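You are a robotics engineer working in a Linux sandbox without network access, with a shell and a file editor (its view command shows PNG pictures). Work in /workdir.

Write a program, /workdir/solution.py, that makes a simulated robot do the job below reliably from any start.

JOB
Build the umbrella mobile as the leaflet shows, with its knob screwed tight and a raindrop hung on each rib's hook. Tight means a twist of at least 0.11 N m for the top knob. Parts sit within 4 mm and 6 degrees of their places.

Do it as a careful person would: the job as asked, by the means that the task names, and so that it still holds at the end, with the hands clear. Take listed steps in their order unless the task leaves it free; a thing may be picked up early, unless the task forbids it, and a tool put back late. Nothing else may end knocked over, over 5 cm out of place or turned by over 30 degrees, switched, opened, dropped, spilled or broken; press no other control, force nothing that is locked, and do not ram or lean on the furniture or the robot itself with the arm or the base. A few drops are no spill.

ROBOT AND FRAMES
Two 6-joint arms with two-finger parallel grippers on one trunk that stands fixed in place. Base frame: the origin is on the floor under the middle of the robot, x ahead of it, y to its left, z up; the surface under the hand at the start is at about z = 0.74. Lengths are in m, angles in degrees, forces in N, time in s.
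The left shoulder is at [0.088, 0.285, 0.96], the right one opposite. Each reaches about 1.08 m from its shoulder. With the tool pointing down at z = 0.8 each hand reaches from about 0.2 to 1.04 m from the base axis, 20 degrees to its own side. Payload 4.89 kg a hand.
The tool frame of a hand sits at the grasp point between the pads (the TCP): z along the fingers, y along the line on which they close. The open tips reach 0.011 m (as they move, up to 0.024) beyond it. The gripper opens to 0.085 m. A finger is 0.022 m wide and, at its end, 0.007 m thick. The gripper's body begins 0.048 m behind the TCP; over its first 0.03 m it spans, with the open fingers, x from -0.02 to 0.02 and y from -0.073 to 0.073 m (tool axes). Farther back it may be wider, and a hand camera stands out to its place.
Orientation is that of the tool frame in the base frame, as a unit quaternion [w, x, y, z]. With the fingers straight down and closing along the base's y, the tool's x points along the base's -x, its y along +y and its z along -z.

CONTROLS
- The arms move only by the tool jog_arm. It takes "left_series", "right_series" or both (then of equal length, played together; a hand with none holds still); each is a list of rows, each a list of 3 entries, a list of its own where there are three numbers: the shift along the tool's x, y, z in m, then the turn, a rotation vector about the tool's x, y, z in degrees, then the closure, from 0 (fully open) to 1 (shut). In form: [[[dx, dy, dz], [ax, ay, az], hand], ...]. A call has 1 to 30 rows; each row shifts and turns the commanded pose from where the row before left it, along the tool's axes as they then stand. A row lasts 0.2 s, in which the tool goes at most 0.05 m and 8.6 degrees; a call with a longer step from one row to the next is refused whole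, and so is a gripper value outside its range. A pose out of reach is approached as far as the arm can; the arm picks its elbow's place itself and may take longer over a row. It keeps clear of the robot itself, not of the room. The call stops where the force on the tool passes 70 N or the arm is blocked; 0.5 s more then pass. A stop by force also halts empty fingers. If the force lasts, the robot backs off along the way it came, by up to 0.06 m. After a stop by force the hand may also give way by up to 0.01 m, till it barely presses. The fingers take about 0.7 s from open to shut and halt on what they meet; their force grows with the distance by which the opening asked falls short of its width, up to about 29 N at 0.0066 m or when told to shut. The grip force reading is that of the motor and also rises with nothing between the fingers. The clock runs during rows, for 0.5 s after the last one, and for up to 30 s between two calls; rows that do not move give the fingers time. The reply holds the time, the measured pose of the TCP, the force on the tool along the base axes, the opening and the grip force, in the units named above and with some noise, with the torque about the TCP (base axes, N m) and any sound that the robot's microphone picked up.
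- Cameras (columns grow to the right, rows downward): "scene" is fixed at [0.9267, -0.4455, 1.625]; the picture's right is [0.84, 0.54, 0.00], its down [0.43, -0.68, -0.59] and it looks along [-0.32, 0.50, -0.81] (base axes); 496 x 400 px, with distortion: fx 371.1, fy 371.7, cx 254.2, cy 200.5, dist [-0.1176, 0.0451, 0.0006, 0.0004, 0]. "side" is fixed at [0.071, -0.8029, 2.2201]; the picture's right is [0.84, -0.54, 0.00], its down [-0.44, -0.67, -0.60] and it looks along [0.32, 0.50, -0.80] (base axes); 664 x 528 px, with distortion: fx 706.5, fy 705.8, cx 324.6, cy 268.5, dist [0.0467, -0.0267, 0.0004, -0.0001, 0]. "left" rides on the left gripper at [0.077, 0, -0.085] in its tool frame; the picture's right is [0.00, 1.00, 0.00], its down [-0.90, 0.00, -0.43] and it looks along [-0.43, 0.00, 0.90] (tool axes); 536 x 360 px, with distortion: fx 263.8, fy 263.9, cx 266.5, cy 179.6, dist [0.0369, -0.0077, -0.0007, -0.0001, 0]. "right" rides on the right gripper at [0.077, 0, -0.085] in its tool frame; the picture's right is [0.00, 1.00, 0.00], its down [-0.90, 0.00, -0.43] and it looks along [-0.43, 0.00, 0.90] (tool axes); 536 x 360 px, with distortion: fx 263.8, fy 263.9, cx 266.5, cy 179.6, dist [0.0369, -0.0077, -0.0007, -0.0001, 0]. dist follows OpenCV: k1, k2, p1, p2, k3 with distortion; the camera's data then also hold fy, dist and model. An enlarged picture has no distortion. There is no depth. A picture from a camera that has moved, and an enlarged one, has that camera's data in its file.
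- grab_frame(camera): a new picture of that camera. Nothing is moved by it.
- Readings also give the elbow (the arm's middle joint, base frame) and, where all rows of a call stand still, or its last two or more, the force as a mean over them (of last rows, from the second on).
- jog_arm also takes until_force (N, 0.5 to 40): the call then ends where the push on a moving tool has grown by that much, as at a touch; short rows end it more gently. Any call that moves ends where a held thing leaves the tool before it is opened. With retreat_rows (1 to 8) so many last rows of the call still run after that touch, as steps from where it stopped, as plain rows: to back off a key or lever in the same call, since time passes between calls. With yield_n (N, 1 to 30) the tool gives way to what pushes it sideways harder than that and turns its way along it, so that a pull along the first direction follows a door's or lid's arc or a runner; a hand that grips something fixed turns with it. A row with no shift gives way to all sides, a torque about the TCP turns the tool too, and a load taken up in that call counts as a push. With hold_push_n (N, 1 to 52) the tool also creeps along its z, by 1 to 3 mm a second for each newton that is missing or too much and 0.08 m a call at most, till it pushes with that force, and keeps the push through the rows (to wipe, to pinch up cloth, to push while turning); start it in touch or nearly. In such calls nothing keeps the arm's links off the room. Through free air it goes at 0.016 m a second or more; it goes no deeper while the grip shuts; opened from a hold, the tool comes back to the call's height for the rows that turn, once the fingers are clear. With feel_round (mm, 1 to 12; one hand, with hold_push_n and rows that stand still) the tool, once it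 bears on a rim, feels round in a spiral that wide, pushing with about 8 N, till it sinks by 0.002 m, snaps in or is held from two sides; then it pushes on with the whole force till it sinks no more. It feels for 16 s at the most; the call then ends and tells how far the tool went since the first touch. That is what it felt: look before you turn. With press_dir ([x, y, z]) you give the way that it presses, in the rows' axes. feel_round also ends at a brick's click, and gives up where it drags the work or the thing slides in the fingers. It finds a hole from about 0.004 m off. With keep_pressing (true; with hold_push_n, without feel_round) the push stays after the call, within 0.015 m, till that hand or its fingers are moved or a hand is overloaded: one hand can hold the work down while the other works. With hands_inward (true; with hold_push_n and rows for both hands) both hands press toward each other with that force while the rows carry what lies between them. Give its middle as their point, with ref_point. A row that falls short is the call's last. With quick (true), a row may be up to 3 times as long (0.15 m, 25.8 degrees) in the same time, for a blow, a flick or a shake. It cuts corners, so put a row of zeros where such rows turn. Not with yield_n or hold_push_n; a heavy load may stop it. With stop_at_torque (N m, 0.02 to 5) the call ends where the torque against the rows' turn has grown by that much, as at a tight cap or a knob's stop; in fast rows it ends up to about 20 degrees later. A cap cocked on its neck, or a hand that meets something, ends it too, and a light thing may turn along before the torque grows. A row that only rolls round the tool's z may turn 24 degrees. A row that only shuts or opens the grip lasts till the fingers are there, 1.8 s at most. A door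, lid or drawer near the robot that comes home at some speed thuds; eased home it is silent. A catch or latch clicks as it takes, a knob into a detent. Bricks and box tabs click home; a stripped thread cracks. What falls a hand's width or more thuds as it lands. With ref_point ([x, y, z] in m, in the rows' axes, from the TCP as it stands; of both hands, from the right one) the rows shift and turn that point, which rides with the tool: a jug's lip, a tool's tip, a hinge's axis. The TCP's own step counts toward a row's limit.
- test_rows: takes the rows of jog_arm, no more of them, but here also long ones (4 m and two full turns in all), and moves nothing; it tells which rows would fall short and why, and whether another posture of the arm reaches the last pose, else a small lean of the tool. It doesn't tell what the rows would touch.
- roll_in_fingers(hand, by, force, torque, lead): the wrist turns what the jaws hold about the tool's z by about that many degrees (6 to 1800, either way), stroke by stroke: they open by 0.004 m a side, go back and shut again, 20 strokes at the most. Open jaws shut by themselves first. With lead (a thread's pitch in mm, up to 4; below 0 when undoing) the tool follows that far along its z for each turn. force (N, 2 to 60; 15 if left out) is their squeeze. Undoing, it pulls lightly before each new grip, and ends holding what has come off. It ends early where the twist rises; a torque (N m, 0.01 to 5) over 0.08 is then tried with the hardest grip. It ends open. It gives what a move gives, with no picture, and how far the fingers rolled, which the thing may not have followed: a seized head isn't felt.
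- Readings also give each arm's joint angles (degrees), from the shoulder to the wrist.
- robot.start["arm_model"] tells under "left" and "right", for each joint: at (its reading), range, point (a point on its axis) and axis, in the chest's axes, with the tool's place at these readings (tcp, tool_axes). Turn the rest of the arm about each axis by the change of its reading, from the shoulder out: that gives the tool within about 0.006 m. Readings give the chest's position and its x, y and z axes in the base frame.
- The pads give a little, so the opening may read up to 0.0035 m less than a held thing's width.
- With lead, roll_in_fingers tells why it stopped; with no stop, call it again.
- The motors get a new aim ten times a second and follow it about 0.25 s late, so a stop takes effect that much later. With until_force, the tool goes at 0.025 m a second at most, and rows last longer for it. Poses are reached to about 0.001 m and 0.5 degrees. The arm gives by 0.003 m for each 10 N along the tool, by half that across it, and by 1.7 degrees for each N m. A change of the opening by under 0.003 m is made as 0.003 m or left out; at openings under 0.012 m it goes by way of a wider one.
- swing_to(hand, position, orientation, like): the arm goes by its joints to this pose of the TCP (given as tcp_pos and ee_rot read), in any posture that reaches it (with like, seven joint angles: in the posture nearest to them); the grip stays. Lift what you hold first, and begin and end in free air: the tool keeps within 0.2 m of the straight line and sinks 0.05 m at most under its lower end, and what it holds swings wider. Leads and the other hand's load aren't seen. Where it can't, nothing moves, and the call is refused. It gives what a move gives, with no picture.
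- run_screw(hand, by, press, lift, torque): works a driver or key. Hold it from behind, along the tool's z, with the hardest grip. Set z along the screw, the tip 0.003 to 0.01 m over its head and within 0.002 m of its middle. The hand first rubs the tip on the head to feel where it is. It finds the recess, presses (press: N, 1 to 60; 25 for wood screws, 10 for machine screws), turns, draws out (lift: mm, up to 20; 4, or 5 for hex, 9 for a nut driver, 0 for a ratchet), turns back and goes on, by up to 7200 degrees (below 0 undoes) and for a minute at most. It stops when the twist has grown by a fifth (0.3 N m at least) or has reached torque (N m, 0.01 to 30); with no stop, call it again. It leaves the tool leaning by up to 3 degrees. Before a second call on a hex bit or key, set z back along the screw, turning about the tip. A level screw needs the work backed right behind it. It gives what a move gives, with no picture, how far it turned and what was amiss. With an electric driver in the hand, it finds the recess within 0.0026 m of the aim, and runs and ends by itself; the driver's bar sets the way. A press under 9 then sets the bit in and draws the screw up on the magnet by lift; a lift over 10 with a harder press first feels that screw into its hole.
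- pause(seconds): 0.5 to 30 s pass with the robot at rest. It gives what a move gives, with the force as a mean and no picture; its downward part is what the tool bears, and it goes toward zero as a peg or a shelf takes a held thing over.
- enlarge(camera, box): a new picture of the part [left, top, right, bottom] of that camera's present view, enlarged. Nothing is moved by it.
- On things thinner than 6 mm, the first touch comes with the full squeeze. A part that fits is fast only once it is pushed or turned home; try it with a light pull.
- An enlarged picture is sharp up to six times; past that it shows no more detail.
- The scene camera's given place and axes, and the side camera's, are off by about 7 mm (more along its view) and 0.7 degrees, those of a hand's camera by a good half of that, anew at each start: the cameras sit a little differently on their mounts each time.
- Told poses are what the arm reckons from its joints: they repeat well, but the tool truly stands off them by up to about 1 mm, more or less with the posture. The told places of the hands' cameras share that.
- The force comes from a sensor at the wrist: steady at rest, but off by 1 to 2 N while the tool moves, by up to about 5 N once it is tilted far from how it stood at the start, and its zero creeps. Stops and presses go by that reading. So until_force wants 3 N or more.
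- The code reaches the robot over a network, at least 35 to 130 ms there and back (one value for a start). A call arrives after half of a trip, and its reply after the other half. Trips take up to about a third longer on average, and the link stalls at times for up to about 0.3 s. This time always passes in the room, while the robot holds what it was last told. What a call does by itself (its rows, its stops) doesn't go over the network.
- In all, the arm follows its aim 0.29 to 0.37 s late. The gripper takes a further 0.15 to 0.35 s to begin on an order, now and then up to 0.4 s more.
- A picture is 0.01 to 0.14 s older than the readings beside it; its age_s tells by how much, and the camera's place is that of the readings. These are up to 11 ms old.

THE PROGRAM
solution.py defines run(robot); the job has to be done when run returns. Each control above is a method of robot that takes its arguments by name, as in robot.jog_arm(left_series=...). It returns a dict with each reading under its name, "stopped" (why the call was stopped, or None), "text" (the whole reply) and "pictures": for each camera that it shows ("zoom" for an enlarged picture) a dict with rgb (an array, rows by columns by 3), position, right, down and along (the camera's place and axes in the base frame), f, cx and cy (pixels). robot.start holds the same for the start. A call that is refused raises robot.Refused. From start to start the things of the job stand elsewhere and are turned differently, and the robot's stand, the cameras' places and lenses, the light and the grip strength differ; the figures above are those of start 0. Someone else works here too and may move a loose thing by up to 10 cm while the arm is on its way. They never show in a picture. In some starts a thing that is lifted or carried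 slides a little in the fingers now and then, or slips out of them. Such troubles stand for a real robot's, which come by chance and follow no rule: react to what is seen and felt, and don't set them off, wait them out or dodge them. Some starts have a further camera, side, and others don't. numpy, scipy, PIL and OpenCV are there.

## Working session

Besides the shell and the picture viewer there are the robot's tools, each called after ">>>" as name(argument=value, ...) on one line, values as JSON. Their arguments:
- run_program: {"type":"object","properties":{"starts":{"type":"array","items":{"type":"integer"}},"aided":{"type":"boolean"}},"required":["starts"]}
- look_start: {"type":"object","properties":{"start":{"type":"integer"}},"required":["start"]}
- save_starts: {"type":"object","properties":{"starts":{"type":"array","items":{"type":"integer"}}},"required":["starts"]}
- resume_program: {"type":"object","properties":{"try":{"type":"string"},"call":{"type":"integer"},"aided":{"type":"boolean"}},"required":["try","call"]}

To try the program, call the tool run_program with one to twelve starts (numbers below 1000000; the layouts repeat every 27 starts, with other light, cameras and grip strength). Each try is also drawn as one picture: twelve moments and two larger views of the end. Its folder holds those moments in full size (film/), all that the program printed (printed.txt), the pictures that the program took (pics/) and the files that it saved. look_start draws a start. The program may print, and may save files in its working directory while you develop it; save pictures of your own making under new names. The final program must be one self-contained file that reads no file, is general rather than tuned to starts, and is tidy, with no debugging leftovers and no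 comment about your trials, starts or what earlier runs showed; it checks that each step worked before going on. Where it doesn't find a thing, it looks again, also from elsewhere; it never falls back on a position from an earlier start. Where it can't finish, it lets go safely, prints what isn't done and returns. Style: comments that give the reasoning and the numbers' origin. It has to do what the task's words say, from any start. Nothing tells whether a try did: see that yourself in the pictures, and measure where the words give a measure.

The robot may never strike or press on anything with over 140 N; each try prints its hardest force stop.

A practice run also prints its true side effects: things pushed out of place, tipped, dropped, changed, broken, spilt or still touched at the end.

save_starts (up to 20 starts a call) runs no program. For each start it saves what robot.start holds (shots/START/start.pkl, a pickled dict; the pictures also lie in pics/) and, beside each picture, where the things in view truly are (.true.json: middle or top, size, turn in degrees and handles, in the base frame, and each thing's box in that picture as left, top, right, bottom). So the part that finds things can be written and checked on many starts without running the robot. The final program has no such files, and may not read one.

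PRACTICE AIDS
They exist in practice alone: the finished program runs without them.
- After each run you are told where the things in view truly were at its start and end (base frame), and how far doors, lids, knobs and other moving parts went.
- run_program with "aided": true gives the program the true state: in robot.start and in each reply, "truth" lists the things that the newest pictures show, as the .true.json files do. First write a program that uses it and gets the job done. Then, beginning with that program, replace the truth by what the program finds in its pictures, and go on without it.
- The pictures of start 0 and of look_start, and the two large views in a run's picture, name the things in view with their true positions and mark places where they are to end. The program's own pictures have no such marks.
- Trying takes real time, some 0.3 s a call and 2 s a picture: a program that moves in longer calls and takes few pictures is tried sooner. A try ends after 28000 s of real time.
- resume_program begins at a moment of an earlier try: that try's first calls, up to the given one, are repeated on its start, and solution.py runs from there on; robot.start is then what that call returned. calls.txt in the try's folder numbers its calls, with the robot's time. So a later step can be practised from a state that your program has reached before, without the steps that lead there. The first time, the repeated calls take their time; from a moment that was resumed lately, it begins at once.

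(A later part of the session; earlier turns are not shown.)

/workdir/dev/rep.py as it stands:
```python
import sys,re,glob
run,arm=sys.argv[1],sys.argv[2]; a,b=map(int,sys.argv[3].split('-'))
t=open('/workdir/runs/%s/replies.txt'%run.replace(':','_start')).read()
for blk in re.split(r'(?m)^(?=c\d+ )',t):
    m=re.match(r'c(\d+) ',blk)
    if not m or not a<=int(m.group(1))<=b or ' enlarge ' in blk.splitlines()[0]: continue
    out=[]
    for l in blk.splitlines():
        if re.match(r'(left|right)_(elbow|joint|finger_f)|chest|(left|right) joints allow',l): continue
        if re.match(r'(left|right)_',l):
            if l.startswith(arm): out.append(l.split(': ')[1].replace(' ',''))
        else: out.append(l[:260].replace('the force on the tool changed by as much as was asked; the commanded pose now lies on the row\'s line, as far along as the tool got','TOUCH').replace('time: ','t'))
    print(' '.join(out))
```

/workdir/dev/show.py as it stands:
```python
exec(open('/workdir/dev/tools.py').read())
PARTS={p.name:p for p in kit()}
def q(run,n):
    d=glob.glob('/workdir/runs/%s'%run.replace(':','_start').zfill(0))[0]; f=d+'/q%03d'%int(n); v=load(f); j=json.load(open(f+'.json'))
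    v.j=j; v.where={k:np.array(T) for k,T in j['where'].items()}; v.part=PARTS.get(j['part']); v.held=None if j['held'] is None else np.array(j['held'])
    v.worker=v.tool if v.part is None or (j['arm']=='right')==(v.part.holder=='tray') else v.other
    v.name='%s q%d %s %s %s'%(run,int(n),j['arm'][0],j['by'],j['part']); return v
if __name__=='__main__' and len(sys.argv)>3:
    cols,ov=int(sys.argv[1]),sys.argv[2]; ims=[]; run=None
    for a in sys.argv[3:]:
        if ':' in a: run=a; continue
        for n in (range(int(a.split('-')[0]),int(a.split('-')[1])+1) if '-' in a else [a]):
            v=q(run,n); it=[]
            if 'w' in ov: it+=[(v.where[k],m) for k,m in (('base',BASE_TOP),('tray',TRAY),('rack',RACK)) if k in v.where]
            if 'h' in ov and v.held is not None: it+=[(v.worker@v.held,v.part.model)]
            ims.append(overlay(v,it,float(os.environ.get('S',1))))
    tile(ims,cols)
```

>>> run_program(starts=[0,1,2,3,4,5,7,9,10,11,12,13])

```text
start 0: the program ran to its end; ended at 495 s after 278 calls; force stops 0; side effects: none; picture: runs/013_start0/film.png
truly, at the start (base frame, m): puddle base middle [0.659, 0.022, 0.758], turned -18.0 degrees; plywood duck middle [0.6, -0.352, 0.772], turned -54.0 degrees; plywood duck middle [0.637, -0.326, 0.772], turned -54.0 degrees; plywood splash middle [0.674, -0.299, 0.772], turned -54.0 degrees; plywood splash middle [0.712, -0.272, 0.772], turned -54.0 degrees; mobile mast middle [0.653, -0.149, 0.849], turned -54.0 degrees; slotted hub middle [0.541, -0.246, 0.772], turned -54.0 degrees; umbrella rib middle [0.634, 0.234, 0.782], turned -92.0 degrees; hanging raindrop middle [0.639, 0.349, 0.781], turned -92.0 degrees; umbrella rib middle [0.67, 0.233, 0.782], turned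 -92.0 degrees; hanging raindrop middle [0.675, 0.348, 0.781], turned -92.0 degrees; umbrella rib middle [0.706, 0.231, 0.782], turned -92.0 degrees; hanging raindrop middle [0.711, 0.346, 0.781], turned -92.0 degrees; umbrella rib middle [0.742, 0.23, 0.782], turned -92.0 degrees; hanging raindrop middle [0.747, 0.345, 0.781], turned -92.0 degrees; umbrella rib middle [0.778, 0.228, 0.782], turned -92.0 degrees
truly, at the end (base frame, m): puddle base middle [0.659, 0.022, 0.758], turned -18.0 degrees; plywood duck middle [0.683, -0.034, 0.774], turned -18.0 degrees; plywood duck middle [0.594, -0.005, 0.774], turned -18.0 degrees; plywood splash middle [0.711, 0.037, 0.774], turned -18.0 degrees; plywood splash middle [0.612, 0.069, 0.774], turned 162.0 degrees; mobile mast middle [0.652, 0.021, 0.853], turned -78.0 degrees; slotted hub middle [0.652, 0.021, 0.89], turned -18.0 degrees; umbrella rib middle [0.592, 0.039, 0.903], turned 162.0 degrees; hanging raindrop middle [0.638, 0.349, 0.781], turned -92.0 degrees; umbrella rib middle [0.606, -0.022, 0.903], turned -138.0 degrees; hanging raindrop middle [0.674, 0.348, 0.781], turned -92.0 degrees; umbrella rib middle [0.665, -0.04, 0.903], turned -77.0 degrees; hanging raindrop middle [0.71, 0.346, 0.781], turned -92.0 degrees; umbrella rib middle [0.711, 0.002, 0.903], turned -17.0 degrees; hanging raindrop middle [0.746, 0.345, 0.781], turned -92.0 degrees; umbrella rib middle [0.698, 0.063, 0.903], turned 42.0 degrees
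Not done: cap, knob, drop 1, drop 2, drop 3, drop 4, drop 5, drop 6 - the right hand stopped on its way (stopped in row 6 (right hand): the held thing left the tool; the commanded pose is now the measured one)

start 1: the program ran to its end; ended at 947 s after 437 calls; force stops 0; side effects: none; picture: runs/013_start1/film.png
truly, at the start (base frame, m): puddle base middle [0.747, -0.039, 0.758], turned 6.0 degrees; plywood duck middle [0.673, -0.347, 0.772], turned -87.0 degrees; plywood duck middle [0.719, -0.345, 0.772], turned -87.0 degrees; plywood splash middle [0.765, -0.342, 0.772], turned -87.0 degrees; plywood splash middle [0.811, -0.339, 0.772], turned -87.0 degrees; mobile mast middle [0.828, -0.204, 0.849], turned -87.0 degrees; slotted hub middle [0.681, -0.226, 0.772], turned -87.0 degrees; umbrella rib middle [0.541, 0.255, 0.782], turned -118.0 degrees; hanging raindrop middle [0.596, 0.356, 0.781], turned -118.0 degrees; umbrella rib middle [0.573, 0.238, 0.782], turned -118.0 degrees; hanging raindrop middle [0.627, 0.339, 0.781], turned -118.0 degrees; umbrella rib middle [0.604, 0.221, 0.782], turned -118.0 degrees; hanging raindrop middle [0.659, 0.322, 0.781], turned -118.0 degrees; umbrella rib middle [0.636, 0.204, 0.782], turned -118.0 degrees; hanging raindrop middle [0.691, 0.305, 0.781], turned -118.0 degrees; umbrella rib middle [0.668, 0.186, 0.782], turned -118.0 degrees
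truly, at the end (base frame, m): puddle base middle [0.665, -0.021, 0.758], turned 6.0 degrees; plywood duck middle [0.71, -0.062, 0.774], turned 6.0 degrees; plywood duck middle [0.617, -0.072, 0.774], turned 6.0 degrees; plywood splash middle [0.707, 0.014, 0.774], turned 6.0 degrees; plywood splash middle [0.604, 0.003, 0.774], turned -174.0 degrees; mobile mast middle [0.659, -0.025, 0.853], turned -57.0 degrees; slotted hub middle [0.659, -0.025, 0.89], turned -56.0 degrees; umbrella rib middle [0.625, 0.026, 0.905], turned 124.0 degrees; hanging raindrop middle [0.602, 0.06, 0.878], turned -143.0 degrees; umbrella rib middle [0.597, -0.03, 0.905], turned -176.0 degrees; hanging raindrop middle [0.555, -0.033, 0.877], turned 96.0 degrees; umbrella rib middle [0.632, -0.082, 0.904], turned -116.0 degrees; hanging raindrop middle [0.614, -0.118, 0.876], turned 157.0 degrees; umbrella rib middle [0.694, -0.077, 0.904], turned -56.0 degrees; hanging raindrop middle [0.717, -0.114, 0.876], turned -145.0 degrees; umbrella rib middle [0.721, -0.021, 0.904], turned 4.0 degrees

start 2: the program ran to its end; ended at 85 s after 44 calls; force stops 0; side effects: none; picture: runs/013_start2/film.png
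truly, at the start (base frame, m): puddle base middle [0.715, -0.019, 0.758], turned -10.0 degrees; plywood duck middle [0.654, -0.343, 0.772], turned -94.0 degrees; plywood duck middle [0.699, -0.346, 0.772], turned -94.0 degrees; plywood splash middle [0.745, -0.349, 0.772], turned -94.0 degrees; plywood splash middle [0.791, -0.352, 0.772], turned -94.0 degrees; mobile mast middle [0.825, -0.221, 0.849], turned -94.0 degrees; slotted hub middle [0.677, -0.224, 0.772], turned -94.0 degrees; umbrella rib middle [0.573, 0.19, 0.782], turned -63.0 degrees; hanging raindrop middle [0.521, 0.293, 0.781], turned -63.0 degrees; umbrella rib middle [0.605, 0.206, 0.782], turned -63.0 degrees; hanging raindrop middle [0.553, 0.309, 0.781], turned -63.0 degrees; umbrella rib middle [0.637, 0.223, 0.782], turned -63.0 degrees; hanging raindrop middle [0.585, 0.325, 0.781], turned -63.0 degrees; umbrella rib middle [0.669, 0.239, 0.782], turned -63.0 degrees; hanging raindrop middle [0.617, 0.341, 0.781], turned -63.0 degrees; umbrella rib middle [0.701, 0.255, 0.782], turned -63.0 degrees
truly, at the end (base frame, m): puddle base middle [0.73, 0.037, 0.758], turned -10.0 degrees; plywood duck middle [0.654, -0.343, 0.772], turned -94.0 degrees; plywood duck middle [0.699, -0.346, 0.772], turned -94.0 degrees; plywood splash middle [0.745, -0.349, 0.772], turned -94.0 degrees; plywood splash middle [0.791, -0.352, 0.772], turned -94.0 degrees; mobile mast middle [0.825, -0.221, 0.849], turned -94.0 degrees; slotted hub middle [0.677, -0.224, 0.772], turned -94.0 degrees; umbrella rib middle [0.573, 0.19, 0.782], turned -63.0 degrees; hanging raindrop middle [0.521, 0.293, 0.781], turned -63.0 degrees; umbrella rib middle [0.605, 0.206, 0.782], turned -63.0 degrees; hanging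 raindrop middle [0.553, 0.309, 0.781], turned -63.0 degrees; umbrella rib middle [0.637, 0.223, 0.782], turned -63.0 degrees; hanging raindrop middle [0.585, 0.325, 0.781], turned -63.0 degrees; umbrella rib middle [0.669, 0.239, 0.782], turned -63.0 degrees; hanging raindrop middle [0.617, 0.341, 0.781], turned -63.0 degrees; umbrella rib middle [0.701, 0.255, 0.782], turned -63.0 degrees
Not done: duck 1, duck 2, splash 1, splash 2, mast, hub, rib 1, rib 2, rib 3, rib 4, rib 5, rib 6, cap, knob, drop 1, drop 2, drop 3, drop 4, drop 5, drop 6 - the base is not where it was seen

start 3: the program ran to its end; ended at 887 s after 426 calls; force stops 0; side effects: none; picture: runs/013_start3/film.png
truly, at the start (base frame, m): puddle base middle [0.454, 0.01, 0.758], turned -28.0 degrees; plywood duck middle [0.485, -0.328, 0.772], turned -100.0 degrees; plywood duck middle [0.53, -0.336, 0.772], turned -100.0 degrees; plywood splash middle [0.575, -0.343, 0.772], turned -100.0 degrees; plywood splash middle [0.621, -0.351, 0.772], turned -100.0 degrees; mobile mast middle [0.667, -0.223, 0.849], turned -100.0 degrees; slotted hub middle [0.519, -0.212, 0.772], turned -100.0 degrees; umbrella rib middle [0.521, 0.233, 0.782], turned -92.0 degrees; hanging raindrop middle [0.524, 0.348, 0.781], turned -92.0 degrees; umbrella rib middle [0.557, 0.232, 0.782], turned -92.0 degrees; hanging raindrop middle [0.56, 0.347, 0.781], turned -92.0 degrees; umbrella rib middle [0.592, 0.231, 0.782], turned -92.0 degrees; hanging raindrop middle [0.596, 0.346, 0.781], turned -92.0 degrees; umbrella rib middle [0.628, 0.23, 0.782], turned -92.0 degrees; hanging raindrop middle [0.632, 0.345, 0.781], turned -92.0 degrees; umbrella rib middle [0.664, 0.228, 0.782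], turned -92.0 degrees
truly, at the end (base frame, m): puddle base middle [0.454, 0.01, 0.758], turned -28.0 degrees; plywood duck middle [0.485, -0.331, 0.772], turned -100.0 degrees; plywood duck middle [0.384, -0.005, 0.774], turned -28.0 degrees; plywood splash middle [0.508, 0.016, 0.774], turned 152.0 degrees; plywood splash middle [0.416, 0.064, 0.774], turned 152.0 degrees; mobile mast middle [0.446, 0.01, 0.853], turned -32.0 degrees; slotted hub middle [0.446, 0.01, 0.89], turned -32.0 degrees; umbrella rib middle [0.393, 0.042, 0.905], turned 148.0 degrees; hanging raindrop middle [0.358, 0.065, 0.877], turned 62.0 degrees; umbrella rib middle [0.391, -0.02, 0.904], turned -152.0 degrees; hanging raindrop middle [0.355, -0.04, 0.875], turned 122.0 degrees; umbrella rib middle [0.444, -0.053, 0.904], turned -92.0 degrees; hanging raindrop middle [0.444, -0.094, 0.875], turned -178.0 degrees; umbrella rib middle [0.499, -0.023, 0.904], turned -31.0 degrees; hanging raindrop middle [0.534, -0.045, 0.876], turned 62.0 degrees; umbrella rib middle [0.501, 0.039, 0.905], turned 28.0 degrees

start 4: the program ran to its end; ended at 915 s after 436 calls; force stops 0; side effects: none; picture: runs/013_start4/film.png
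truly, at the start (base frame, m): puddle base middle [0.597, -0.006, 0.758], turned 111.0 degrees; plywood duck middle [0.586, -0.397, 0.772], turned -56.0 degrees; plywood duck middle [0.624, -0.371, 0.772], turned -56.0 degrees; plywood splash middle [0.662, -0.346, 0.772], turned -56.0 degrees; plywood splash middle [0.701, -0.32, 0.772], turned -56.0 degrees; mobile mast middle [0.647, -0.195, 0.849], turned -56.0 degrees; slotted hub middle [0.531, -0.289, 0.772], turned -56.0 degrees; umbrella rib middle [0.566, 0.257, 0.782], turned -92.0 degrees; hanging raindrop middle [0.57, 0.372, 0.781], turned -92.0 degrees; umbrella rib middle [0.602, 0.256, 0.782], turned -92.0 degrees; hanging raindrop middle [0.606, 0.371, 0.781], turned -92.0 degrees; umbrella rib middle [0.638, 0.254, 0.782], turned -92.0 degrees; hanging raindrop middle [0.642, 0.369, 0.781], turned -92.0 degrees; umbrella rib middle [0.674, 0.253, 0.782], turned -92.0 degrees; hanging raindrop middle [0.678, 0.368, 0.781], turned -92.0 degrees; umbrella rib middle [0.71, 0.252, 0.782], turned -92.0 degrees
truly, at the end (base frame, m): puddle base middle [0.597, -0.006, 0.758], turned 111.0 degrees; plywood duck middle [0.625, 0.049, 0.774], turned 111.0 degrees; plywood duck middle [0.659, -0.039, 0.774], turned 112.0 degrees; plywood splash middle [0.552, 0.026, 0.774], turned 112.0 degrees; plywood splash middle [0.59, -0.071, 0.774], turned 111.0 degrees; mobile mast middle [0.603, -0.011, 0.853], turned -71.0 degrees; slotted hub middle [0.603, -0.011, 0.89], turned -12.0 degrees; umbrella rib middle [0.542, 0.001, 0.905], turned 168.0 degrees; hanging raindrop middle [0.5, 0.01, 0.878], turned 82.0 degrees; umbrella rib middle [0.562, -0.058, 0.905], turned -132.0 degrees; hanging raindrop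 middle [0.533, -0.088, 0.877], turned 143.0 degrees; umbrella rib middle [0.622, -0.07, 0.904], turned -72.0 degrees; hanging raindrop middle [0.635, -0.108, 0.875], turned -158.0 degrees; umbrella rib middle [0.664, -0.024, 0.904], turned -12.0 degrees; hanging raindrop middle [0.704, -0.032, 0.875], turned 82.0 degrees; umbrella rib middle [0.644, 0.036, 0.904], turned 49.0 degrees

start 5: the program ran to its end; ended at 875 s after 429 calls; force stops 0; side effects: none; picture: runs/013_start5/film.png
truly, at the start (base frame, m): puddle base middle [0.566, -0.037, 0.758], turned 10.0 degrees; plywood duck middle [0.676, -0.32, 0.772], turned -108.0 degrees; plywood duck middle [0.72, -0.334, 0.772], turned -108.0 degrees; plywood splash middle [0.764, -0.348, 0.772], turned -108.0 degrees; plywood splash middle [0.808, -0.362, 0.772], turned -108.0 degrees; mobile mast middle [0.871, -0.241, 0.849], turned -108.0 degrees; slotted hub middle [0.726, -0.21, 0.772], turned -108.0 degrees; umbrella rib middle [0.553, 0.224, 0.782], turned -85.0 degrees; hanging raindrop middle [0.543, 0.339, 0.781], turned -85.0 degrees; umbrella rib middle [0.589, 0.227, 0.782], turned -85.0 degrees; hanging raindrop middle [0.579, 0.342, 0.781], turned -85.0 degrees; umbrella rib middle [0.625, 0.231, 0.782], turned -85.0 degrees; hanging raindrop middle [0.615, 0.345, 0.781], turned -85.0 degrees; umbrella rib middle [0.661, 0.234, 0.782], turned -85.0 degrees; hanging raindrop middle [0.651, 0.348, 0.781], turned -85.0 degrees; umbrella rib middle [0.697, 0.237, 0.782], turned -85.0 degrees
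truly, at the end (base frame, m): puddle base middle [0.566, -0.037, 0.758], turned 10.0 degrees; plywood duck middle [0.614, -0.075, 0.774], turned 10.0 degrees; plywood duck middle [0.521, -0.092, 0.774], turned 10.0 degrees; plywood splash middle [0.606, 0.0, 0.774], turned -171.0 degrees; plywood splash middle [0.504, -0.018, 0.774], turned -170.0 degrees; mobile mast middle [0.561, -0.042, 0.853], turned -53.0 degrees; slotted hub middle [0.561, -0.042, 0.89], turned -54.0 degrees; umbrella rib middle [0.525, 0.008, 0.906], turned 126.0 degrees; hanging raindrop middle [0.501, 0.042, 0.878], turned -139.0 degrees; umbrella rib middle [0.499, -0.049, 0.905], turned -174.0 degrees; hanging raindrop middle [0.458, -0.053, 0.877], turned 101.0 degrees; umbrella rib middle [0.536, -0.099, 0.904], turned -114.0 degrees; hanging raindrop middle [0.519, -0.136, 0.876], turned 161.0 degrees; umbrella rib middle [0.598, -0.093, 0.904], turned -54.0 degrees; hanging raindrop middle [0.622, -0.126, 0.875], turned -140.0 degrees; umbrella rib middle [0.623, -0.036, 0.904], turned 6.0 degrees

start 7: the program ran to its end; ended at 909 s after 438 calls; force stops 0; side effects: none; picture: runs/013_start7/film.png
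truly, at the start (base frame, m): puddle base middle [0.735, -0.023, 0.758], turned 178.0 degrees; plywood duck middle [0.634, -0.336, 0.772], turned -76.0 degrees; plywood duck middle [0.678, -0.325, 0.772], turned -76.0 degrees; plywood splash middle [0.723, -0.313, 0.772], turned -76.0 degrees; plywood splash middle [0.768, -0.302, 0.772], turned -76.0 degrees; mobile mast middle [0.759, -0.166, 0.849], turned -76.0 degrees; slotted hub middle [0.618, -0.215, 0.772], turned -76.0 degrees; umbrella rib middle [0.569, 0.276, 0.782], turned -117.0 degrees; hanging raindrop middle [0.621, 0.378, 0.781], turned -117.0 degrees; umbrella rib middle [0.601, 0.259, 0.782], turned -117.0 degrees; hanging raindrop middle [0.653, 0.362, 0.781], turned -117.0 degrees; umbrella rib middle [0.633, 0.243, 0.782], turned -117.0 degrees; hanging raindrop middle [0.685, 0.346, 0.781], turned -117.0 degrees; umbrella rib middle [0.666, 0.227, 0.782], turned -117.0 degrees; hanging raindrop middle [0.717, 0.33, 0.781], turned -117.0 degrees; umbrella rib middle [0.698, 0.211, 0.782], turned -117.0 degrees
truly, at the end (base frame, m): puddle base middle [0.674, -0.009, 0.758], turned 178.0 degrees; plywood duck middle [0.635, 0.038, 0.774], turned 179.0 degrees; plywood duck middle [0.729, 0.036, 0.774], turned 178.0 degrees; plywood splash middle [0.627, -0.038, 0.774], turned -2.0 degrees; plywood splash middle [0.732, -0.041, 0.774], turned 178.0 degrees; mobile mast middle [0.68, -0.005, 0.853], turned -63.0 degrees; slotted hub middle [0.68, -0.006, 0.89], turned -65.0 degrees; umbrella rib middle [0.618, -0.001, 0.904], turned 175.0 degrees; hanging raindrop middle [0.577, 0.003, 0.876], turned 89.0 degrees; umbrella rib middle [0.645, -0.057, 0.904], turned -125.0 degrees;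 hanging raindrop middle [0.622, -0.09, 0.875], turned 149.0 degrees; umbrella rib middle [0.707, -0.062, 0.904], turned -64.0 degrees; hanging raindrop middle [0.726, -0.101, 0.876], turned -151.0 degrees; umbrella rib middle [0.742, -0.011, 0.905], turned -4.0 degrees; hanging raindrop middle [0.784, -0.014, 0.878], turned 89.0 degrees; umbrella rib middle [0.715, 0.045, 0.906], turned 55.0 degrees

start 9: the program ran to its end; ended at 872 s after 417 calls; force stops 0; side effects: none; picture: runs/013_start9/film.png
truly, at the start (base frame, m): puddle base middle [0.668, 0.008, 0.758], turned 168.0 degrees; plywood duck middle [0.651, -0.32, 0.772], turned -85.0 degrees; plywood duck middle [0.697, -0.315, 0.772], turned -85.0 degrees; plywood splash middle [0.743, -0.311, 0.772], turned -85.0 degrees; plywood splash middle [0.789, -0.306, 0.772], turned -85.0 degrees; mobile mast middle [0.8, -0.17, 0.849], turned -85.0 degrees; slotted hub middle [0.654, -0.198, 0.772], turned -85.0 degrees; umbrella rib middle [0.528, 0.214, 0.782], turned -71.0 degrees; hanging raindrop middle [0.491, 0.323, 0.781], turned -71.0 degrees; umbrella rib middle [0.562, 0.226, 0.782], turned -71.0 degrees; hanging raindrop middle [0.525, 0.335, 0.781], turned -71.0 degrees; umbrella rib middle [0.596, 0.238, 0.782], turned -71.0 degrees; hanging raindrop middle [0.559, 0.347, 0.781], turned -71.0 degrees; umbrella rib middle [0.63, 0.25, 0.782], turned -71.0 degrees; hanging raindrop middle [0.593, 0.358, 0.781], turned -71.0 degrees; umbrella rib middle [0.664, 0.261, 0.782], turned -71.0 degrees
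truly, at the end (base frame, m): puddle base middle [0.668, 0.008, 0.758], turned 168.0 degrees; plywood duck middle [0.638, 0.061, 0.774], turned 168.0 degrees; plywood duck middle [0.73, 0.042, 0.774], turned 168.0 degrees; plywood splash middle [0.617, -0.012, 0.774], turned -12.0 degrees; plywood splash middle [0.719, -0.034, 0.774], turned 168.0 degrees; mobile mast middle [0.675, 0.011, 0.853], turned -76.0 degrees; slotted hub middle [0.675, 0.01, 0.89], turned -74.0 degrees; umbrella rib middle [0.615, 0.025, 0.904], turned 166.0 degrees; hanging raindrop middle [0.575, 0.036, 0.876], turned -102.0 degrees; umbrella rib middle [0.632, -0.034, 0.904], turned -134.0 degrees; hanging raindrop middle [0.602, -0.063, 0.875], turned -42.0 degrees; umbrella rib middle [0.692, -0.049, 0.904], turned -74.0 degrees; hanging raindrop middle [0.704, -0.09, 0.876], turned 18.0 degrees; umbrella rib middle [0.735, -0.005, 0.906], turned -14.0 degrees; hanging raindrop middle [0.777, -0.015, 0.878], turned -102.0 degrees; umbrella rib middle [0.718, 0.055, 0.906], turned 46.0 degrees

start 10: the program ran to its end; ended at 882 s after 412 calls; force stops 0; side effects: none; picture: runs/013_start10/film.png
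truly, at the start (base frame, m): puddle base middle [0.64, 0.046, 0.758], turned -45.0 degrees; plywood duck middle [0.615, -0.269, 0.772], turned -92.0 degrees; plywood duck middle [0.661, -0.271, 0.772], turned -92.0 degrees; plywood splash middle [0.707, -0.272, 0.772], turned -92.0 degrees; plywood splash middle [0.753, -0.274, 0.772], turned -92.0 degrees; mobile mast middle [0.782, -0.141, 0.849], turned -92.0 degrees; slotted hub middle [0.634, -0.149, 0.772], turned -92.0 degrees; umbrella rib middle [0.747, 0.299, 0.782], turned -93.0 degrees; hanging raindrop middle [0.754, 0.413, 0.781], turned -93.0 degrees; umbrella rib middle [0.783, 0.297, 0.782], turned -93.0 degrees; hanging raindrop middle [0.79, 0.411, 0.781], turned -93.0 degrees; umbrella rib middle [0.819, 0.294, 0.782], turned -93.0 degrees; hanging raindrop middle [0.825, 0.409, 0.781], turned -93.0 degrees; umbrella rib middle [0.855, 0.292, 0.782], turned -93.0 degrees; hanging raindrop middle [0.861, 0.407, 0.781], turned -93.0 degrees; umbrella rib middle [0.891, 0.29, 0.782], turned -93.0 degrees
truly, at the end (base frame, m): puddle base middle [0.64, 0.046, 0.758], turned -46.0 degrees; plywood duck middle [0.635, -0.015, 0.774], turned -46.0 degrees; plywood duck middle [0.659, -0.271, 0.772], turned -92.0 degrees; plywood splash middle [0.693, 0.034, 0.774], turned 134.0 degrees; plywood splash middle [0.62, 0.109, 0.774], turned 134.0 degrees; mobile mast middle [0.632, 0.047, 0.854], turned -47.0 degrees; slotted hub middle [0.631, 0.047, 0.89], turned -49.0 degrees; umbrella rib middle [0.59, 0.094, 0.905], turned 131.0 degrees; hanging raindrop middle [0.564, 0.126, 0.878], turned -134.0 degrees; umbrella rib middle [0.57, 0.035, 0.903], turned -169.0 degrees; hanging raindrop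 middle [0.529, 0.027, 0.874], turned 106.0 degrees; umbrella rib middle [0.611, -0.012, 0.903], turned -109.0 degrees; hanging raindrop middle [0.597, -0.051, 0.874], turned 165.0 degrees; umbrella rib middle [0.672, 0.0, 0.904], turned -49.0 degrees; hanging raindrop middle [0.7, -0.03, 0.876], turned -135.0 degrees; umbrella rib middle [0.692, 0.059, 0.906], turned 11.0 degrees

start 11: the program ran to its end; ended at 426 s after 240 calls; force stops 0; side effects: none; picture: runs/013_start11/film.png
truly, at the start (base frame, m): puddle base middle [0.617, -0.001, 0.758], turned 115.0 degrees; plywood duck middle [0.672, -0.37, 0.772], turned -76.0 degrees; plywood duck middle [0.717, -0.359, 0.772], turned -76.0 degrees; plywood splash middle [0.761, -0.348, 0.772], turned -76.0 degrees; plywood splash middle [0.806, -0.337, 0.772], turned -76.0 degrees; mobile mast middle [0.798, -0.201, 0.849], turned -76.0 degrees; slotted hub middle [0.657, -0.25, 0.772], turned -76.0 degrees; umbrella rib middle [0.574, 0.228, 0.782], turned -91.0 degrees; hanging raindrop middle [0.576, 0.343, 0.781], turned -91.0 degrees; umbrella rib middle [0.61, 0.227, 0.782], turned -91.0 degrees; hanging raindrop middle [0.612, 0.342, 0.781], turned -91.0 degrees; umbrella rib middle [0.646, 0.227, 0.782], turned -91.0 degrees; hanging raindrop middle [0.648, 0.342, 0.781], turned -91.0 degrees; umbrella rib middle [0.682, 0.226, 0.782], turned -91.0 degrees; hanging raindrop middle [0.684, 0.341, 0.781], turned -91.0 degrees; umbrella rib middle [0.718, 0.225, 0.782], turned -91.0 degrees
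truly, at the end (base frame, m): puddle base middle [0.617, -0.001, 0.758], turned 115.0 degrees; plywood duck middle [0.641, 0.055, 0.774], turned 115.0 degrees; plywood duck middle [0.719, -0.359, 0.772], turned -75.0 degrees; plywood splash middle [0.57, 0.027, 0.774], turned 115.0 degrees; plywood splash middle [0.615, -0.067, 0.774], turned 115.0 degrees; mobile mast middle [0.623, -0.006, 0.853], turned -65.0 degrees; slotted hub middle [0.624, -0.006, 0.89], turned -64.0 degrees; umbrella rib middle [0.561, -0.001, 0.903], turned 176.0 degrees; hanging raindrop middle [0.576, 0.343, 0.781], turned -91.0 degrees; umbrella rib middle [0.588, -0.057, 0.903], turned -124.0 degrees; hanging raindrop middle [0.612, 0.342, 0.781], turned -91.0 degrees; umbrella rib middle [0.65, -0.062, 0.903], turned -65.0 degrees; hanging raindrop middle [0.648, 0.342, 0.781], turned -91.0 degrees; umbrella rib middle [0.686, -0.011, 0.903], turned -5.0 degrees; hanging raindrop middle [0.684, 0.341, 0.781], turned -91.0 degrees; umbrella rib middle [0.659, 0.043, 0.918], turned 55.0 degrees
Not done: rib 5, rib 6, cap, knob, drop 1, drop 2, drop 3, drop 4, drop 5, drop 6 - the left hand stopped on its way (it fell short)

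start 12: the program ran to its end; ended at 955 s after 434 calls; force stops 0; side effects: none; picture: runs/013_start12/film.png
truly, at the start (base frame, m): puddle base middle [0.782, 0.027, 0.758], turned -165.0 degrees; plywood duck middle [0.61, -0.269, 0.772], turned -102.0 degrees; plywood duck middle [0.655, -0.279, 0.772], turned -102.0 degrees; plywood splash middle [0.7, -0.289, 0.772], turned -102.0 degrees; plywood splash middle [0.745, -0.299, 0.772], turned -102.0 degrees; mobile mast middle [0.798, -0.173, 0.849], turned -102.0 degrees; slotted hub middle [0.65, -0.155, 0.772], turned -102.0 degrees; umbrella rib middle [0.734, 0.287, 0.782], turned -102.0 degrees; hanging raindrop middle [0.758, 0.4, 0.781], turned -102.0 degrees; umbrella rib middle [0.769, 0.28, 0.782], turned -102.0 degrees; hanging raindrop middle [0.793, 0.392, 0.781], turned -102.0 degrees; umbrella rib middle [0.804, 0.272, 0.782], turned -102.0 degrees; hanging raindrop middle [0.828, 0.385, 0.781], turned -102.0 degrees; umbrella rib middle [0.84, 0.265, 0.782], turned -102.0 degrees; hanging raindrop middle [0.864, 0.377, 0.781], turned -102.0 degrees; umbrella rib middle [0.875, 0.257, 0.782], turned -102.0 degrees
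truly, at the end (base frame, m): puddle base middle [0.663, 0.008, 0.758], turned -165.0 degrees; plywood duck middle [0.612, 0.041, 0.774], turned -165.0 degrees; plywood duck middle [0.703, 0.066, 0.774], turned -165.0 degrees; plywood splash middle [0.627, -0.033, 0.774], turned -165.0 degrees; plywood splash middle [0.728, -0.005, 0.774], turned -164.0 degrees; mobile mast middle [0.668, 0.013, 0.853], turned -48.0 degrees; slotted hub middle [0.668, 0.013, 0.89], turned -48.0 degrees; umbrella rib middle [0.626, 0.06, 0.904], turned 132.0 degrees; hanging raindrop middle [0.598, 0.091, 0.875], turned -134.0 degrees; umbrella rib middle [0.607, 0.001, 0.904], turned -168.0 degrees; hanging raindrop middle [0.567, -0.008, 0.875], turned 106.0 degrees; umbrella rib middle [0.648, -0.046, 0.904], turned -108.0 degrees; hanging raindrop middle [0.636, -0.086, 0.876], turned 166.0 degrees; umbrella rib middle [0.709, -0.032, 0.906], turned -48.0 degrees; hanging raindrop middle [0.738, -0.063, 0.878], turned -134.0 degrees; umbrella rib middle [0.728, 0.026, 0.906], turned 12.0 degrees

start 13: the program ran to its end; ended at 942 s after 439 calls; force stops 0; side effects: none; picture: runs/013_start13/film.png
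truly, at the start (base frame, m): puddle base middle [0.699, -0.019, 0.758], turned -87.0 degrees; plywood duck middle [0.771, -0.363, 0.772], turned -75.0 degrees; plywood duck middle [0.816, -0.351, 0.772], turned -75.0 degrees; plywood splash middle [0.86, -0.339, 0.772], turned -75.0 degrees; plywood splash middle [0.904, -0.327, 0.772], turned -75.0 degrees; mobile mast middle [0.893, -0.191, 0.849], turned -75.0 degrees; slotted hub middle [0.754, -0.243, 0.772], turned -75.0 degrees; umbrella rib middle [0.794, 0.218, 0.782], turned -73.0 degrees; hanging raindrop middle [0.759, 0.327, 0.781], turned -73.0 degrees; umbrella rib middle [0.828, 0.228, 0.782], turned -73.0 degrees; hanging raindrop middle [0.794, 0.338, 0.781], turned -73.0 degrees; umbrella rib middle [0.862, 0.239, 0.782], turned -73.0 degrees; hanging raindrop middle [0.828, 0.349, 0.781], turned -73.0 degrees; umbrella rib middle [0.897, 0.25, 0.782], turned -73.0 degrees; hanging raindrop middle [0.862, 0.359, 0.781], turned -73.0 degrees; umbrella rib middle [0.931, 0.26, 0.782], turned -73.0 degrees
truly, at the end (base frame, m): puddle base middle [0.687, -0.006, 0.758], turned -87.0 degrees; plywood duck middle [0.643, -0.048, 0.774], turned -87.0 degrees; plywood duck middle [0.638, 0.045, 0.774], turned -88.0 degrees; plywood splash middle [0.719, -0.05, 0.774], turned 93.0 degrees; plywood splash middle [0.714, 0.054, 0.774], turned -87.0 degrees; mobile mast middle [0.683, 0.0, 0.853], turned -89.0 degrees; slotted hub middle [0.683, 0.0, 0.89], turned -90.0 degrees; umbrella rib middle [0.629, 0.031, 0.905], turned 150.0 degrees; hanging raindrop middle [0.593, 0.052, 0.878], turned 65.0 degrees; umbrella rib middle [0.63, -0.031, 0.905], turned -150.0 degrees; hanging raindrop middle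 [0.593, -0.052, 0.877], turned -56.0 degrees; umbrella rib middle [0.683, -0.062, 0.904], turned -90.0 degrees; hanging raindrop middle [0.683, -0.103, 0.876], turned 4.0 degrees; umbrella rib middle [0.737, -0.031, 0.904], turned -30.0 degrees; hanging raindrop middle [0.772, -0.052, 0.876], turned 63.0 degrees; umbrella rib middle [0.737, 0.031, 0.904], turned 30.0 degrees
```

```bash
cd /workdir
for s in 0 1 2 3 4 5 7 9 10 11 12 13; do echo "--- $s"; grep -E "TROUBLE|STOPPED|SOUND|CRASH|slid on True" runs/013_start$s/log.txt | grep -v "twist at the wrist" | cut -c1-230; done
```

```text
--- 0
c84 p28 t158 TROUBLE splash 1 the splash 1 is not home [0.7115 0.0369 0.8004 yaw 162.51] 4
c272 p78 t491 STOPPED jog_arm stopped in row 6 (right hand): the held thing left the tool; the commanded pose is now the measured one
c272 p78 t491 TROUBLE cap the right hand stopped on its way (stopped in row 6 (right hand): the held thing left the tool; the commanded pose is now the measured one) [0.6161 -0.2031 1.0128 yaw -159.02] 0.8
--- 1
--- 2
--- 3
c44 p17 t87 STOPPED jog_arm stopped in row 6 (right hand): the held thing left the tool; the commanded pose is now the measured one
c44 p17 t87 TROUBLE duck 1 the right hand stopped on its way (stopped in row 6 (right hand): the held thing left the tool; the commanded pose is now the measured one) [0.4851 -0.3276 0.8259 yaw 80.10] 0
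--- 4
--- 5
c106 p33 t188 TROUBLE splash 2 the splash 2 is not home [0.5041 -0.0174 0.8055 yaw -169.56] 4
--- 7
--- 9
--- 10
c60 p21 t116 STOPPED jog_arm stopped in row 6 (right hand): the held thing left the tool; the commanded pose is now the measured one
c60 p21 t116 TROUBLE duck 2 the right hand stopped on its way (stopped in row 6 (right hand): the held thing left the tool; the commanded pose is now the measured one) [0.6591 -0.2698 0.8270 yaw 87.57] 0
c239 p71 t434 STOPPED jog_arm stopped in row 14 (left hand): the held thing left the tool; the commanded pose is now the measured one
c239 p71 t434 TROUBLE rib 6 the left hand stopped on its way (stopped in row 14 (left hand): the held thing left the tool; the commanded pose is now the measured one) [0.7792 0.1752 1.0500 yaw 148.76] 0
--- 11
c61 p21 t126 STOPPED jog_arm stopped in row 6 (right hand): the held thing left the tool; the commanded pose is now the measured one
c61 p21 t126 TROUBLE duck 2 the right hand stopped on its way (stopped in row 6 (right hand): the held thing left the tool; the commanded pose is now the measured one) [0.7179 -0.3599 0.8266 yaw 104.38] 0
c102 p32 t196 TROUBLE splash 2 the splash 2 is not home [0.6154 -0.0653 0.8051 yaw 115.48] 4
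c235 p69 t422 TROUBLE rib 5 the left hand stopped on its way (it fell short) [0.6369 0.0106 0.9647 yaw -124.73] 4.4
--- 12
--- 13
```

```bash
cd /workdir && cut -c1-200 runs/013_start2/log.txt; python3 dev/rep.py 013:3 right 41-46 | cut -c1-260;  python3 dev/rep.py 013:0 right 268-273 | cut -c1-260; python3 dev/rep.py 013:10 left 236-240 | cut -c1-260; python3 dev/rep.py 013:11 left 226-242 | cut -c1-260; grep -B4 "TROUBLE rib 5" runs/013_start11/log.txt | cut -c1-200;  for s in 0 5 11; do grep -B5 "TROUBLE splash" runs/013_start$s/log.txt | cut -c1-200; done
```

```text
c2 p1 t3 find rack 0.7 0.37937146 [[0.85]] [0.6399 0.2610 0.7475 yaw -63.32]
c4 p2 t6 find tray 0.7 0.841975 [[0.88]] [0.7439 -0.2774 0.7538 yaw -94.23]
c6 p3 t10 find base 0.7 0.8551708 [[0.95]] [0.7105 -0.0243 0.7632 yaw -10.46]
c8 p4 t14 follow base [0.78 1.43 0.17 0.   0.   0.22] [[0.71]]
c11 p4 t20 collar 0 [-0.04  0.01  0.  ]
c12 p4 t22 base weight [ 0.7 -0.1 -0.4]
c16 p5 t28 follow base [-0.41  3.19  0.01  0.    0.   -0.02] [[0.03]]
c31 p11 t58 calibrate left -0.5 [ -2.65 -11.34  -3.38  -1.68   0.37   0.73  -0.75   1.82  -0.02   4.55   0.01   0.     0.01   0.02  -0.06   0.03  -0.01   0.11  -0.16  -0.03] [0.03 0.02 0.04 0.03 0.04 
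c41 jog_arm {} t81.4 [0.4867,-0.328,0.8317] [0.001,0.765,0.643,-0.003] [0.7,0.3,0.2] [0.57,0.22,0.22] [-0.05,0.1,0.0] 0.0208
c42 jog_arm {'until_force': 6} t83.9 [0.4868,-0.3281,0.7909] [0.001,0.765,0.643,-0.003] [-0.3,-0.2,0.0] [0.02,-0.03,-0.01] 0.0208
c43 jog_arm {} t85.5 [0.4863,-0.328,0.7909] [0.0,0.765,0.643,-0.003] [-2.0,0.3,0.1] [-1.28,0.11,0.29] [0.02,0.14,0.0] 0.0039
c44 jog_arm {} t87.1 [0.4868,-0.3274,0.826] [0.002,0.765,0.643,-0.002] [0.1,-0.1,-0.4] [-0.15,0.2,-0.3] [-0.01,0.03,-0.03] 0.0 stopped in row 6 (right hand): the held thing left the tool; the commanded pose is now the measured one
c45 grab_frame {'camera': 'scene'} taken
c268 jog_arm {'until_force': 6} t483.0 [0.6165,-0.2025,0.784] [0.001,-0.182,0.983,-0.001] [-1.0,-0.8,0.6] [0.11,-0.16,0.0] 0.0605
c269 jog_arm {} t485.5 [0.6164,-0.2024,0.784] [0.001,-0.182,0.983,-0.001] [-0.8,-0.7,0.4] [-0.85,-0.62,0.49] [0.1,-0.12,0.0] 0.0419
c270 jog_arm {} t487.4 [0.6161,-0.2024,0.8191] [0.001,-0.182,0.983,-0.001] [-0.4,0.0,-0.6] [-0.44,-0.3,-0.28] [0.02,-0.04,-0.03] 0.0419
c271 jog_arm {} t489.0 [0.6161,-0.2024,0.819] [0.001,-0.182,0.983,-0.001] [-0.4,-0.2,-0.4] [-0.36,-0.29,-0.48] [0.05,-0.03,-0.03] 0.0419
c272 jog_arm {} t490.8 [0.6159,-0.2025,1.0134] [0.001,-0.182,0.983,-0.003] [-0.4,-0.8,-0.1] [0.14,-0.06,-0.01] 0.0008 heard: thud stopped in row 6 (right hand): the held thing left the tool; the commanded pose is now the measured one
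c273 grab_frame {'camera': 'scene'} taken
c236 jog_arm {'until_force': 6} t426.7 [0.9286,0.321,0.8162] [-0.02,0.727,0.686,0.022] [-0.2,-0.6,0.5] [0.07,-0.02,-0.01] 0.0208
c237 jog_arm {} t428.3 [0.9287,0.321,0.8162] [-0.02,0.727,0.686,0.022] [0.0,-0.4,0.6] [-0.07,-0.49,0.51] [0.06,-0.01,0.0] 0.004
c238 jog_arm {} t430.2 [0.9283,0.3211,0.8507] [-0.021,0.727,0.686,0.021] [0.4,-0.3,0.3] [0.05,-0.45,0.53] [0.04,0.06,-0.03] 0.004
c239 jog_arm {} t433.7 [0.7792,0.1752,1.05] [0.016,0.269,0.963,0.02] [-0.2,-0.1,0.3] [0.01,-0.01,0.0] 0.0 heard: thud stopped in row 14 (left hand): the held thing left the tool; the commanded pose is now the measured one
c240 grab_frame {'camera': 'scene'} taken
c226 jog_arm {} t404.5 [0.719,0.259,0.8565] [-0.022,0.716,0.698,0.022] [0.4,-0.1,-1.0] [0.72,-0.05,-0.82] [0.0,0.06,0.01] 0.0208
c227 jog_arm {'until_force': 6} t407.1 [0.7188,0.2583,0.8158] [-0.022,0.716,0.698,0.022] [0.9,-0.1,0.0] [0.0,0.13,0.02] 0.0208
c228 jog_arm {} t408.6 [0.7188,0.2583,0.8158] [-0.022,0.716,0.698,0.022] [0.7,-0.3,-0.1] [0.89,-0.1,-0.03] [0.04,0.11,0.02] 0.004
c229 jog_arm {} t410.6 [0.7187,0.2586,0.8501] [-0.022,0.716,0.698,0.022] [1.0,-0.3,-0.9] [0.91,-0.39,-1.07] [0.04,0.18,-0.01] 0.004
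c230 jog_arm {} t415.9 [0.6489,0.0026,1.0492] [0.0,-0.137,0.991,0.0] [0.5,-0.2,-0.8] [0.73,-0.39,-0.69] [0.01,0.1,0.01] 0.004
c232 jog_arm {} t418.4 [0.6668,0.0581,1.05] [-0.001,-0.463,0.886,-0.002] [0.5,-0.7,-0.5] [0.63,-0.35,-0.56] [0.08,0.08,0.0] 0.004
c234 jog_arm {} t420.2 [0.6346,0.0107,1.0497] [0.045,-0.463,0.885,0.024] [1.2,-0.3,-0.9] [0.96,-0.18,-0.6] [0.05,0.18,0.01] 0.004
c235 jog_arm {} t421.9 [0.6369,0.0106,0.9647] [0.053,-0.463,0.885,0.022] [3.9,1.2,20.0] [3.91,1.17,18.73] [0.31,-0.02,0.02] 0.0044
c236 grab_frame {'camera': 'scene'} taken
c239 jog_arm {} t424.5 [0.6352,0.0101,0.9598] [0.046,-0.463,0.885,0.022] [0.3,-0.1,-1.1] [0.13,-0.38,-1.13] [0.02,0.03,0.02] 0.0141
c240 jog_arm {} t426.2 [0.6361,0.0112,1.069] [0.047,-0.463,0.885,0.022] [0.9,-0.9,-0.9] [0.32,-0.3,-0.74] [0.13,0.14,0.04] 0.0141
c224 p67 t402 follow rack [-0.26  0.17  0.15  0.    0.    0.01] [[0.42]]
c228 p67 t409 gripped rib 5 4 [ 0.7 -0.3 -0.1] [-0.28 -0.12  0.09  0.04  0.16  0.01]
c231 p68 t416 inspect rib 5 [-5.33  0.   -2.06 -0.    5.89 -0.  ] [0.04]
c233 p69 t418 top [-1.85  2.6   0.48  0.    0.   -0.07] [[0.5]]
c235 p69 t422 TROUBLE rib 5 the left hand stopped on its way (it fell short) [0.6369 0.0106 0.9647 yaw -124.73] 4.4
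c75 p26 t142 gripped splash 1 4 [ 0.4 -0.5  0.3] [-0.29  0.25  0.82  0.05  0.1  -0.44]
c78 p27 t150 inspect splash 1 [ 0.27  0.   -0.14  0.    0.98 -0.  ] [0.37]
c80 p28 t152 follow base [-0.04  0.12  0.07  0.    0.   -0.12] [[0.44]]
c83 p28 t156 felt splash 1 6 [ 1.03 -0.16 -8.45 -0.15 -0.03 -0.55] [-0.2 -0.3 -0.5]
c84 p28 t158 felt splash 1 12 [ 0.94 -0.13 -7.95 -0.03 -0.04 -0.55] [-2.1  0.4 -1.3]
c84 p28 t158 TROUBLE splash 1 the splash 1 is not home [0.7115 0.0369 0.8004 yaw 162.51] 4
c98 p31 t174 gripped splash 2 4 [ 1.1 -1.1  1.1] [ 0.29 -0.59 -0.58  0.23 -0.12 -0.15]
c101 p32 t183 inspect splash 2 [0.92 0.   0.89 0.   0.08 0.  ] [0.5]
c103 p33 t184 follow base [-0.22  0.09  0.47  0.    0.    0.21] [[0.54]]
c105 p33 t187 felt splash 2 6 [ -0.03   0.27 -10.21  -0.31  -0.17  -0.2 ] [0.7 0.8 0.9]
c106 p33 t188 felt splash 2 12 [ -0.14   0.35 -10.21  -0.31  -0.17  -0.2 ] [0.4 0.5 1.8]
c106 p33 t188 TROUBLE splash 2 the splash 2 is not home [0.5041 -0.0174 0.8055 yaw -169.56] 4
c92 p30 t178 gripped splash 2 4 [-0.8 -0.9  1. ] [ 0.21 -0.15 -0.27 -0.14 -0.18  0.16]
c96 p31 t188 inspect splash 2 [-1.62  0.   -0.13 -0.    0.09 -0.  ] [0.45]
c98 p32 t190 follow base [-0.04 -0.42 -0.29  0.    0.   -0.  ] [[0.57]]
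c101 p32 t195 felt splash 2 6 [ -0.49   0.31 -11.43   0.06   0.37  -0.1 ] [ 0.3 -0.2  1.8]
c102 p32 t196 felt splash 2 12 [ -0.44   0.44 -11.43   0.06   0.37  -0.1 ] [ 0.4 -0.1  2.4]
c102 p32 t196 TROUBLE splash 2 the splash 2 is not home [0.6154 -0.0653 0.8051 yaw 115.48] 4
```

```bash
cd /workdir && S=0.75 python3 dev/show.py 5 - 013:0 79-81 013:3 18-20 013:10 22-24 72-74 013:11 22-24 70-72
```

```text
Traceback (most recent call last):
  File "/workdir/dev/show.py", line 13, in <module>
    v=q(run,n); it=[]
  File "/workdir/dev/show.py", line 4, in q
    d=glob.glob('/workdir/runs/%s'%run.replace(':','_start').zfill(0))[0]; f=d+'/q%03d'%int(n); v=load(f); j=json.load(open(f+'.json'))
                                                                                                  ~~~~^^^
  File "<string>", line 6, in load
FileNotFoundError: [Errno 2] No such file or directory: '/workdir/runs/013_start11/q072.json'
```

View /workdir/v/a.png

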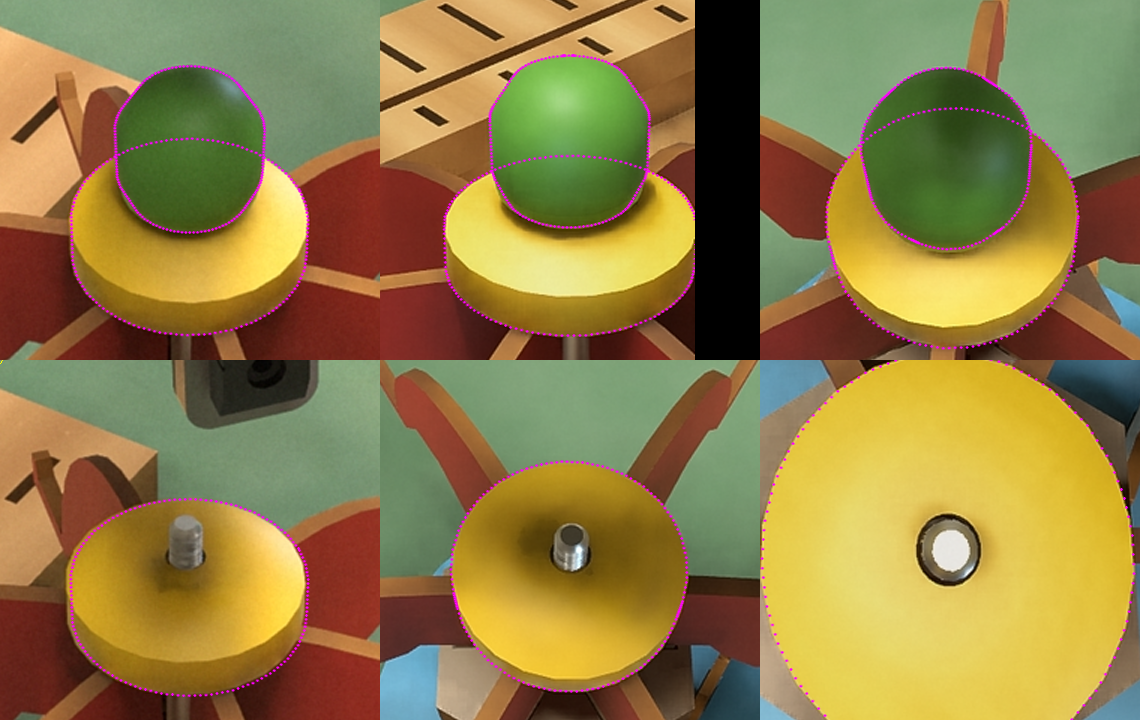

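```bash
cd /workdir && S=0.75 python3 dev/show.py 4 h 013:0 79 81 013:3 18 20 013:10 22 72-74 013:11 22 68 70 71 013:0 27 013:5 32 013:11 31 013:2 5
```

```text
(no output)
```

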